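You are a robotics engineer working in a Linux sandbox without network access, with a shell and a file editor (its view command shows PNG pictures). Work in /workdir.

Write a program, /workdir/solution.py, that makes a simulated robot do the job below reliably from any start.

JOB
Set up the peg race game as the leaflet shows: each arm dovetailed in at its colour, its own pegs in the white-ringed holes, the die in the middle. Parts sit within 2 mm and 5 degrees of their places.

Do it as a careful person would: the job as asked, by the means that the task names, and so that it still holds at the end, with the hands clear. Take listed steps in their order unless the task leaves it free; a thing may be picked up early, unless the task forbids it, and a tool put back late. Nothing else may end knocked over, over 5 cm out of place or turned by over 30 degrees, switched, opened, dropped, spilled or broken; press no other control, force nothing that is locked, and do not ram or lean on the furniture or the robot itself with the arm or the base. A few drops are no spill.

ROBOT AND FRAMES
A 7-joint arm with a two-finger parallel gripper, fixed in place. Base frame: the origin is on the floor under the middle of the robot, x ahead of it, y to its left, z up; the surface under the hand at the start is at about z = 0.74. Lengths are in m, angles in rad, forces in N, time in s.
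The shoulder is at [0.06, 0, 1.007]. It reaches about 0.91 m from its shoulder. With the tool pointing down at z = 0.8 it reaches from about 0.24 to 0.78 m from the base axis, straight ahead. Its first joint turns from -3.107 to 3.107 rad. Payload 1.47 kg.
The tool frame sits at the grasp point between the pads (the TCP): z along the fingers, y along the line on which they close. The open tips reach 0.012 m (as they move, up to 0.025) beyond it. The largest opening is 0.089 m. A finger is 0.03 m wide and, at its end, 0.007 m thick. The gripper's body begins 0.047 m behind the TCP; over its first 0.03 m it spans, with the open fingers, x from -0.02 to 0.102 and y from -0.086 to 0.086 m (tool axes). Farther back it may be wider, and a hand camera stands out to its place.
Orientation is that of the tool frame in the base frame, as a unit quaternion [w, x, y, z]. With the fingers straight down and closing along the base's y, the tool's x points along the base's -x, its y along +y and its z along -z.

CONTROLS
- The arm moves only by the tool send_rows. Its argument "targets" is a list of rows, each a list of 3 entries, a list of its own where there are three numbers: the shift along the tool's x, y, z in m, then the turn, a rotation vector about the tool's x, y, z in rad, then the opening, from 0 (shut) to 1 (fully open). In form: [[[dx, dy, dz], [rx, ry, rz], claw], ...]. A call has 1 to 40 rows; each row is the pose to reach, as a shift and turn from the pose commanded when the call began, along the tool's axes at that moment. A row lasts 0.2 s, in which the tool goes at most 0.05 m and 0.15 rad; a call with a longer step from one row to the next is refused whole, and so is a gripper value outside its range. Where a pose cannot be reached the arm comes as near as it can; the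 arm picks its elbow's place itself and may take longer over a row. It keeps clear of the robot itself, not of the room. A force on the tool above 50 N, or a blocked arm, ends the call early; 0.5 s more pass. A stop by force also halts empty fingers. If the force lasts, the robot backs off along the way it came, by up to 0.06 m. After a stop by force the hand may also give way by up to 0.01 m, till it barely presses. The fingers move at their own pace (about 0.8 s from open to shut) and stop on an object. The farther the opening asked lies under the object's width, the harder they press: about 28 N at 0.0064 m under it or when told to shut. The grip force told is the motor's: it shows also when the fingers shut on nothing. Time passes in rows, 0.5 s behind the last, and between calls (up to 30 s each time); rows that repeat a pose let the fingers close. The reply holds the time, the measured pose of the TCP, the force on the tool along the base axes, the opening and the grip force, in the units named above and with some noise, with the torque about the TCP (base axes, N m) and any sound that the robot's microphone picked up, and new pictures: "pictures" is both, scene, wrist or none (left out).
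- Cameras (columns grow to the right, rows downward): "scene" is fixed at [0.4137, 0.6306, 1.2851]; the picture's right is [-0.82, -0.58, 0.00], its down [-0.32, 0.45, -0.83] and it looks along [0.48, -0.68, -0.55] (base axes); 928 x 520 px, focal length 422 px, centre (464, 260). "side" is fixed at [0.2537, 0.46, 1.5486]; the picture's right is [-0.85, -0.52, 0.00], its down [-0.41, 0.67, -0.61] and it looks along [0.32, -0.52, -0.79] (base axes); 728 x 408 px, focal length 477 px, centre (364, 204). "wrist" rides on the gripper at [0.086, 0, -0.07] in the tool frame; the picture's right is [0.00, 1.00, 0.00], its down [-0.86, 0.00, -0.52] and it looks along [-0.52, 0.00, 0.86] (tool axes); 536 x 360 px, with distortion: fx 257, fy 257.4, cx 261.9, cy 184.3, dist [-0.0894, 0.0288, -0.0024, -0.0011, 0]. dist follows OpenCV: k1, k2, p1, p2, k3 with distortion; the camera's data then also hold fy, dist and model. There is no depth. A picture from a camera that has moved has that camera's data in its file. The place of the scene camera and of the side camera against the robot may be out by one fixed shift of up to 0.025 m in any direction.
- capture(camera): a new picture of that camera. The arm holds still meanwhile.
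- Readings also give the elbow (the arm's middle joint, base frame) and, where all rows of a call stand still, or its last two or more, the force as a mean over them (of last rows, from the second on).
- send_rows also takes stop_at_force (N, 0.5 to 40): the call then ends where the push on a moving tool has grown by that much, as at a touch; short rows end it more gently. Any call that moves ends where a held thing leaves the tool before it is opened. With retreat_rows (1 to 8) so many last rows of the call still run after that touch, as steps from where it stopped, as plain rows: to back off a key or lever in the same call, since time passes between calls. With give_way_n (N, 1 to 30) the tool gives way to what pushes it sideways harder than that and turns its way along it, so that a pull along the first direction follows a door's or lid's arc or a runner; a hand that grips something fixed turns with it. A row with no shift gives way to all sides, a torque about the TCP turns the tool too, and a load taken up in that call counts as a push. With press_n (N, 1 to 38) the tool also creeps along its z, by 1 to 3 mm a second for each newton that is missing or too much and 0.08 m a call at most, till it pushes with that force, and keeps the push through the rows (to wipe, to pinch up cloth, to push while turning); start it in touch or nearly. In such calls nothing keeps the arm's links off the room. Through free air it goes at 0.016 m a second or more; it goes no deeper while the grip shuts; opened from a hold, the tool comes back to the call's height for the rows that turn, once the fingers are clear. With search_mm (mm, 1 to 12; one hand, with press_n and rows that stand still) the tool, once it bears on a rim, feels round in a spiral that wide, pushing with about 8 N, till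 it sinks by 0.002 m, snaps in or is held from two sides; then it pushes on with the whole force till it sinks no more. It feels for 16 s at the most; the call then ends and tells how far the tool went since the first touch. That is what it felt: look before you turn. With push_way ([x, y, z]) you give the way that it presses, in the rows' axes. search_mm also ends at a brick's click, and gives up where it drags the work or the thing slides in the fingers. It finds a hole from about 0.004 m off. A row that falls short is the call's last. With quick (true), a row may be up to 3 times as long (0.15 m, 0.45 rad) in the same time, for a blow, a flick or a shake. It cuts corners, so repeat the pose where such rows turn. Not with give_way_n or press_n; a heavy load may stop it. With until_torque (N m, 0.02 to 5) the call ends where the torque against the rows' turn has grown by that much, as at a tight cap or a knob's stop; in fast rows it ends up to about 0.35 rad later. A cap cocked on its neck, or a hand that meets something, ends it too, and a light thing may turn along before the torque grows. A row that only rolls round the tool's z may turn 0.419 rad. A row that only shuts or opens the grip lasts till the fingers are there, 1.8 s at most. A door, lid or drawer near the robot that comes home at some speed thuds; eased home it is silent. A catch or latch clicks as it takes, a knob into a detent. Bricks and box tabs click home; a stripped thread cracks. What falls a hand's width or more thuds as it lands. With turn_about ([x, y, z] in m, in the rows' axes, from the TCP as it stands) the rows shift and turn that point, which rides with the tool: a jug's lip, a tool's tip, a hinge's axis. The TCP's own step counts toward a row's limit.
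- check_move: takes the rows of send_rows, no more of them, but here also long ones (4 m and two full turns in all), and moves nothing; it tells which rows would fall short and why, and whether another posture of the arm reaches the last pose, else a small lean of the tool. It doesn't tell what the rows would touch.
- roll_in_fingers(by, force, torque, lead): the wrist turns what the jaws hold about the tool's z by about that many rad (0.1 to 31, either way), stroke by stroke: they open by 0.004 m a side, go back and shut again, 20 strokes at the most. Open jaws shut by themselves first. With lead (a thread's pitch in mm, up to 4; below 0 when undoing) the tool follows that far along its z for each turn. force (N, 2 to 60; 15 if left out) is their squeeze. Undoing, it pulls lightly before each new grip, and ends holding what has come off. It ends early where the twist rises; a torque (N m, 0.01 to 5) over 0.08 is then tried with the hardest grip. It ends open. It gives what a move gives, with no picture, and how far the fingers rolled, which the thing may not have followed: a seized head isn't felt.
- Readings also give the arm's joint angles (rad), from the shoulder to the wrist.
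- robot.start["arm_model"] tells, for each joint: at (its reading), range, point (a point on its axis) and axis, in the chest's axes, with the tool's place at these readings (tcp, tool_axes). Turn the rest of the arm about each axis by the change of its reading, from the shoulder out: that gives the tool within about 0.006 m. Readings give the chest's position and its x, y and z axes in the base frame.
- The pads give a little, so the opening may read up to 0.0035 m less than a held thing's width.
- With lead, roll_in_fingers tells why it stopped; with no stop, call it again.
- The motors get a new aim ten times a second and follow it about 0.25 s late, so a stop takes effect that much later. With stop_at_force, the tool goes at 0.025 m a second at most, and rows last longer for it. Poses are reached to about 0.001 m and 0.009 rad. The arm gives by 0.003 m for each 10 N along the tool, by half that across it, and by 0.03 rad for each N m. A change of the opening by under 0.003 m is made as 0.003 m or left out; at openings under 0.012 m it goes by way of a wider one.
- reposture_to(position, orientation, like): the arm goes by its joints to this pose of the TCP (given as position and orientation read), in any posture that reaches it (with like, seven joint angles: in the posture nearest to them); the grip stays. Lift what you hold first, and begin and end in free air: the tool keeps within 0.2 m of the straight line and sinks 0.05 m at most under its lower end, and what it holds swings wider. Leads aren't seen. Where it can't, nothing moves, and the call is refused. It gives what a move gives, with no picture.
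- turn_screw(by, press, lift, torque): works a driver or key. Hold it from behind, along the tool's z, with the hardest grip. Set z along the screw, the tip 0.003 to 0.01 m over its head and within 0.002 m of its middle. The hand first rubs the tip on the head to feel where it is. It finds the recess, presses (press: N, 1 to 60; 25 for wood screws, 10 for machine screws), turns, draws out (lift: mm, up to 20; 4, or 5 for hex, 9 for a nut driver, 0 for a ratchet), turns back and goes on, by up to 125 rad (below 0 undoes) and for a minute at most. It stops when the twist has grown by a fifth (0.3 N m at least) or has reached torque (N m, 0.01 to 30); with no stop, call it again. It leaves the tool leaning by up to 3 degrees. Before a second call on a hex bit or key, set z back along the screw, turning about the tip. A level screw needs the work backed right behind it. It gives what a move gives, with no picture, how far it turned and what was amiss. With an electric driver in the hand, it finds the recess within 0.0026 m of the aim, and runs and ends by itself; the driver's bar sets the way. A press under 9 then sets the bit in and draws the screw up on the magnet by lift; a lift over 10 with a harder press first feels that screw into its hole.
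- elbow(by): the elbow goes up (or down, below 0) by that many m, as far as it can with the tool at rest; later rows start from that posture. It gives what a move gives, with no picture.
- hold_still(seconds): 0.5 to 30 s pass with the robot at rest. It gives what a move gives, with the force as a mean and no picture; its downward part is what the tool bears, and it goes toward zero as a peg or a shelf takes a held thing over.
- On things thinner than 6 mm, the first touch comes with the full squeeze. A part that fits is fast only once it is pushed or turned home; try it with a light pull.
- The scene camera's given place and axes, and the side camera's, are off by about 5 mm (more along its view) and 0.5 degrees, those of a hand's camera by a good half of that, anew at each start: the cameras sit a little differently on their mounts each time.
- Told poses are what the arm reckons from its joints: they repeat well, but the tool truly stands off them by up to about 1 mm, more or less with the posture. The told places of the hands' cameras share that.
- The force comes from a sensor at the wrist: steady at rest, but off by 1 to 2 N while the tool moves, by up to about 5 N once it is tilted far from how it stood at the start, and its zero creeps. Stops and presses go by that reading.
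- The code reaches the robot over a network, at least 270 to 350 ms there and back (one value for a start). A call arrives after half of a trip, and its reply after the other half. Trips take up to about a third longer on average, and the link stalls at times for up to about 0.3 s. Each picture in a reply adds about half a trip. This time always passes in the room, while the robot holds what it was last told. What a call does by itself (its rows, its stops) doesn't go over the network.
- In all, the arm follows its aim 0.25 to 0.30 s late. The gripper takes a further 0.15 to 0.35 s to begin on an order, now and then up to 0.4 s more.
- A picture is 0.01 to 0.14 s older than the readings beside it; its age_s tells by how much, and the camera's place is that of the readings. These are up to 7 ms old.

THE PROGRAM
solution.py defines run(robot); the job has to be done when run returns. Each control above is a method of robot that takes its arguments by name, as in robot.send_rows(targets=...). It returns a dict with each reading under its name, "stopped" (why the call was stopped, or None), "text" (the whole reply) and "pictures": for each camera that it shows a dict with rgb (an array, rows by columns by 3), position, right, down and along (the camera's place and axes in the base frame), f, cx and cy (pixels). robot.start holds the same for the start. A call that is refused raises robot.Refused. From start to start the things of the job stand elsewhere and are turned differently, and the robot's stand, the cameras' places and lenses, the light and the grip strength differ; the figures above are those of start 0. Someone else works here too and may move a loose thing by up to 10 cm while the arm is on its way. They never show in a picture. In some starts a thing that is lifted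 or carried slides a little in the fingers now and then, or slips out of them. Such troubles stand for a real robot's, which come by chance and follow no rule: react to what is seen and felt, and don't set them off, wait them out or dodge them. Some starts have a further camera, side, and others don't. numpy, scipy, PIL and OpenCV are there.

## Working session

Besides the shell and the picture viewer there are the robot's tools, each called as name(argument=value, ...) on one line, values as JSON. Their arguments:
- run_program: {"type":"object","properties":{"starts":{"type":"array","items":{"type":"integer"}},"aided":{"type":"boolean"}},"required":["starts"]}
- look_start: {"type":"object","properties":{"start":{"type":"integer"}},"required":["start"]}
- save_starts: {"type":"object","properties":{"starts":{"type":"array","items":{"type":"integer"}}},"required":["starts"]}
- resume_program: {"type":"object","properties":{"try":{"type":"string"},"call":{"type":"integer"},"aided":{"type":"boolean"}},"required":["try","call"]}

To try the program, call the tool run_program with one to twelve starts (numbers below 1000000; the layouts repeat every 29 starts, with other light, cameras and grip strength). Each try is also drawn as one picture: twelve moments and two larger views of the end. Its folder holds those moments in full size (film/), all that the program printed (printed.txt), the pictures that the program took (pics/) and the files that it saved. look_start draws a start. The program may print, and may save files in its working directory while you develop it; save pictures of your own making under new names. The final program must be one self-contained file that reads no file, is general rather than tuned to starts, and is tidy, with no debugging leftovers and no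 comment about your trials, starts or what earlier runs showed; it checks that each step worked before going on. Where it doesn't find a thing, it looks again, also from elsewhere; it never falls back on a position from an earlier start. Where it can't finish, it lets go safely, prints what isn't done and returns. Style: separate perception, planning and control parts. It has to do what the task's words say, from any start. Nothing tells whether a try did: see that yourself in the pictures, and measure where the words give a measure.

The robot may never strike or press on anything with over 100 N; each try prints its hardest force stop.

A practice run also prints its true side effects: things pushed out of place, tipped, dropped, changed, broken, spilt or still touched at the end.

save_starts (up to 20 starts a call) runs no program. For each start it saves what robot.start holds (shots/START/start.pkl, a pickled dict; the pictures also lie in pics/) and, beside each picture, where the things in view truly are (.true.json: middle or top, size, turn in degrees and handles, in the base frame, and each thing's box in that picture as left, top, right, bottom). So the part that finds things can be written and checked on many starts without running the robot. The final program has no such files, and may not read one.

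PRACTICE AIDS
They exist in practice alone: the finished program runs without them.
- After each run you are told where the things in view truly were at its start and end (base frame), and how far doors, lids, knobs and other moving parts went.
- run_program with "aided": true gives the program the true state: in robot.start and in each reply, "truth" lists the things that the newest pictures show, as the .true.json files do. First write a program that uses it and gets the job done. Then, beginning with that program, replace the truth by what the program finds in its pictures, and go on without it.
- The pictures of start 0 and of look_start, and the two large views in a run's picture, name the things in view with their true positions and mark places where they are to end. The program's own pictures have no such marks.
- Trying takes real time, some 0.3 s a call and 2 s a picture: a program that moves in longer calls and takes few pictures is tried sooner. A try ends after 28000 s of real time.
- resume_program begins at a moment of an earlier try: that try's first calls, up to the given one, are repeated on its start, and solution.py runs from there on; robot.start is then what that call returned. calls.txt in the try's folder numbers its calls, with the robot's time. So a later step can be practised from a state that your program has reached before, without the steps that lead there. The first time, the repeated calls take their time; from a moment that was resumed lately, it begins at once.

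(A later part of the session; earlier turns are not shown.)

View /workdir/v/ends_rest.png

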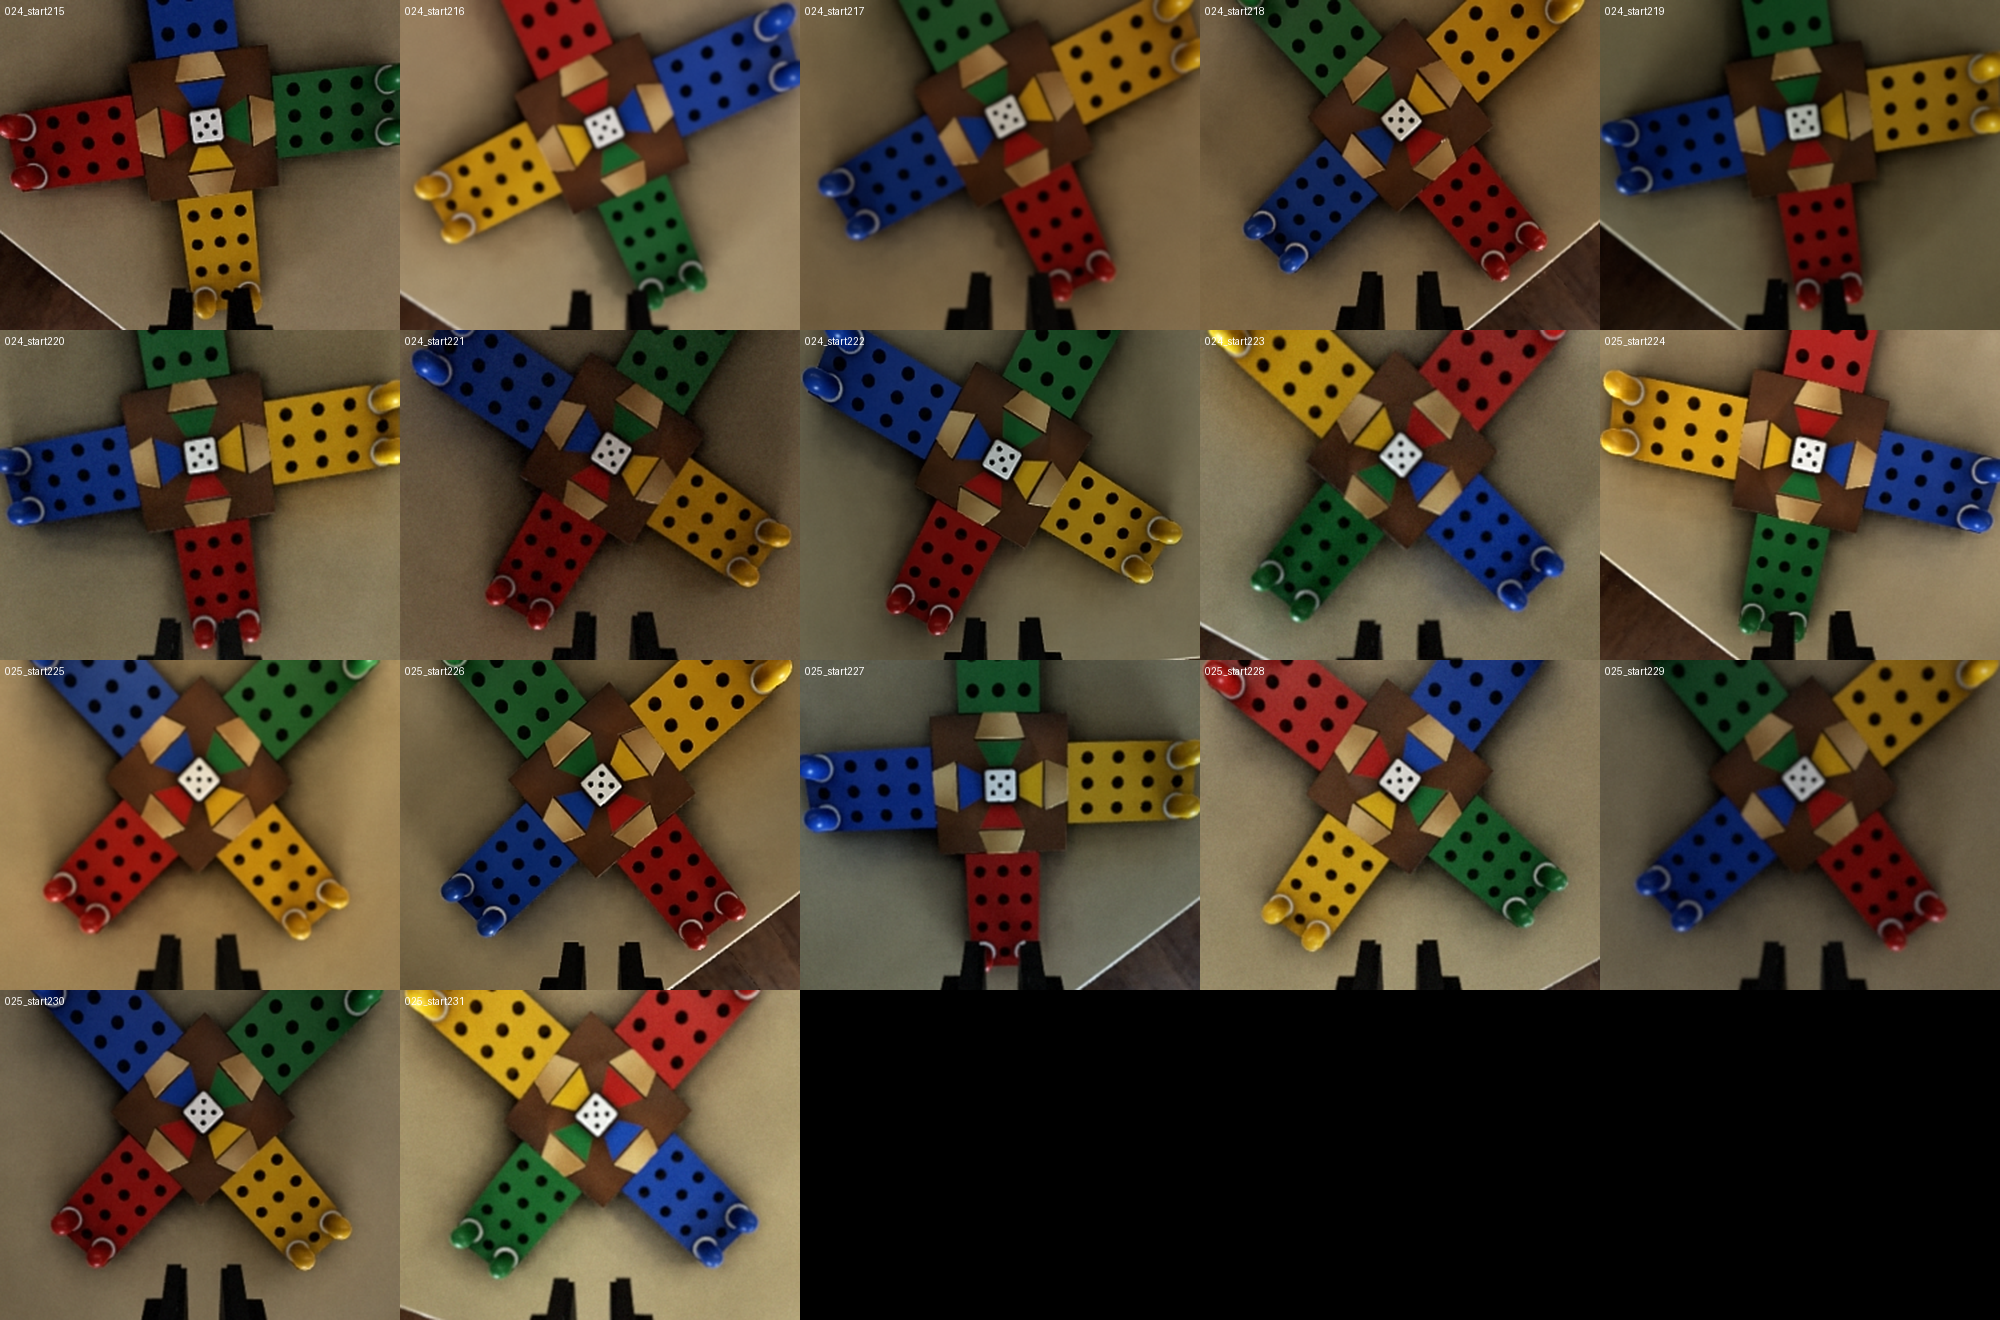

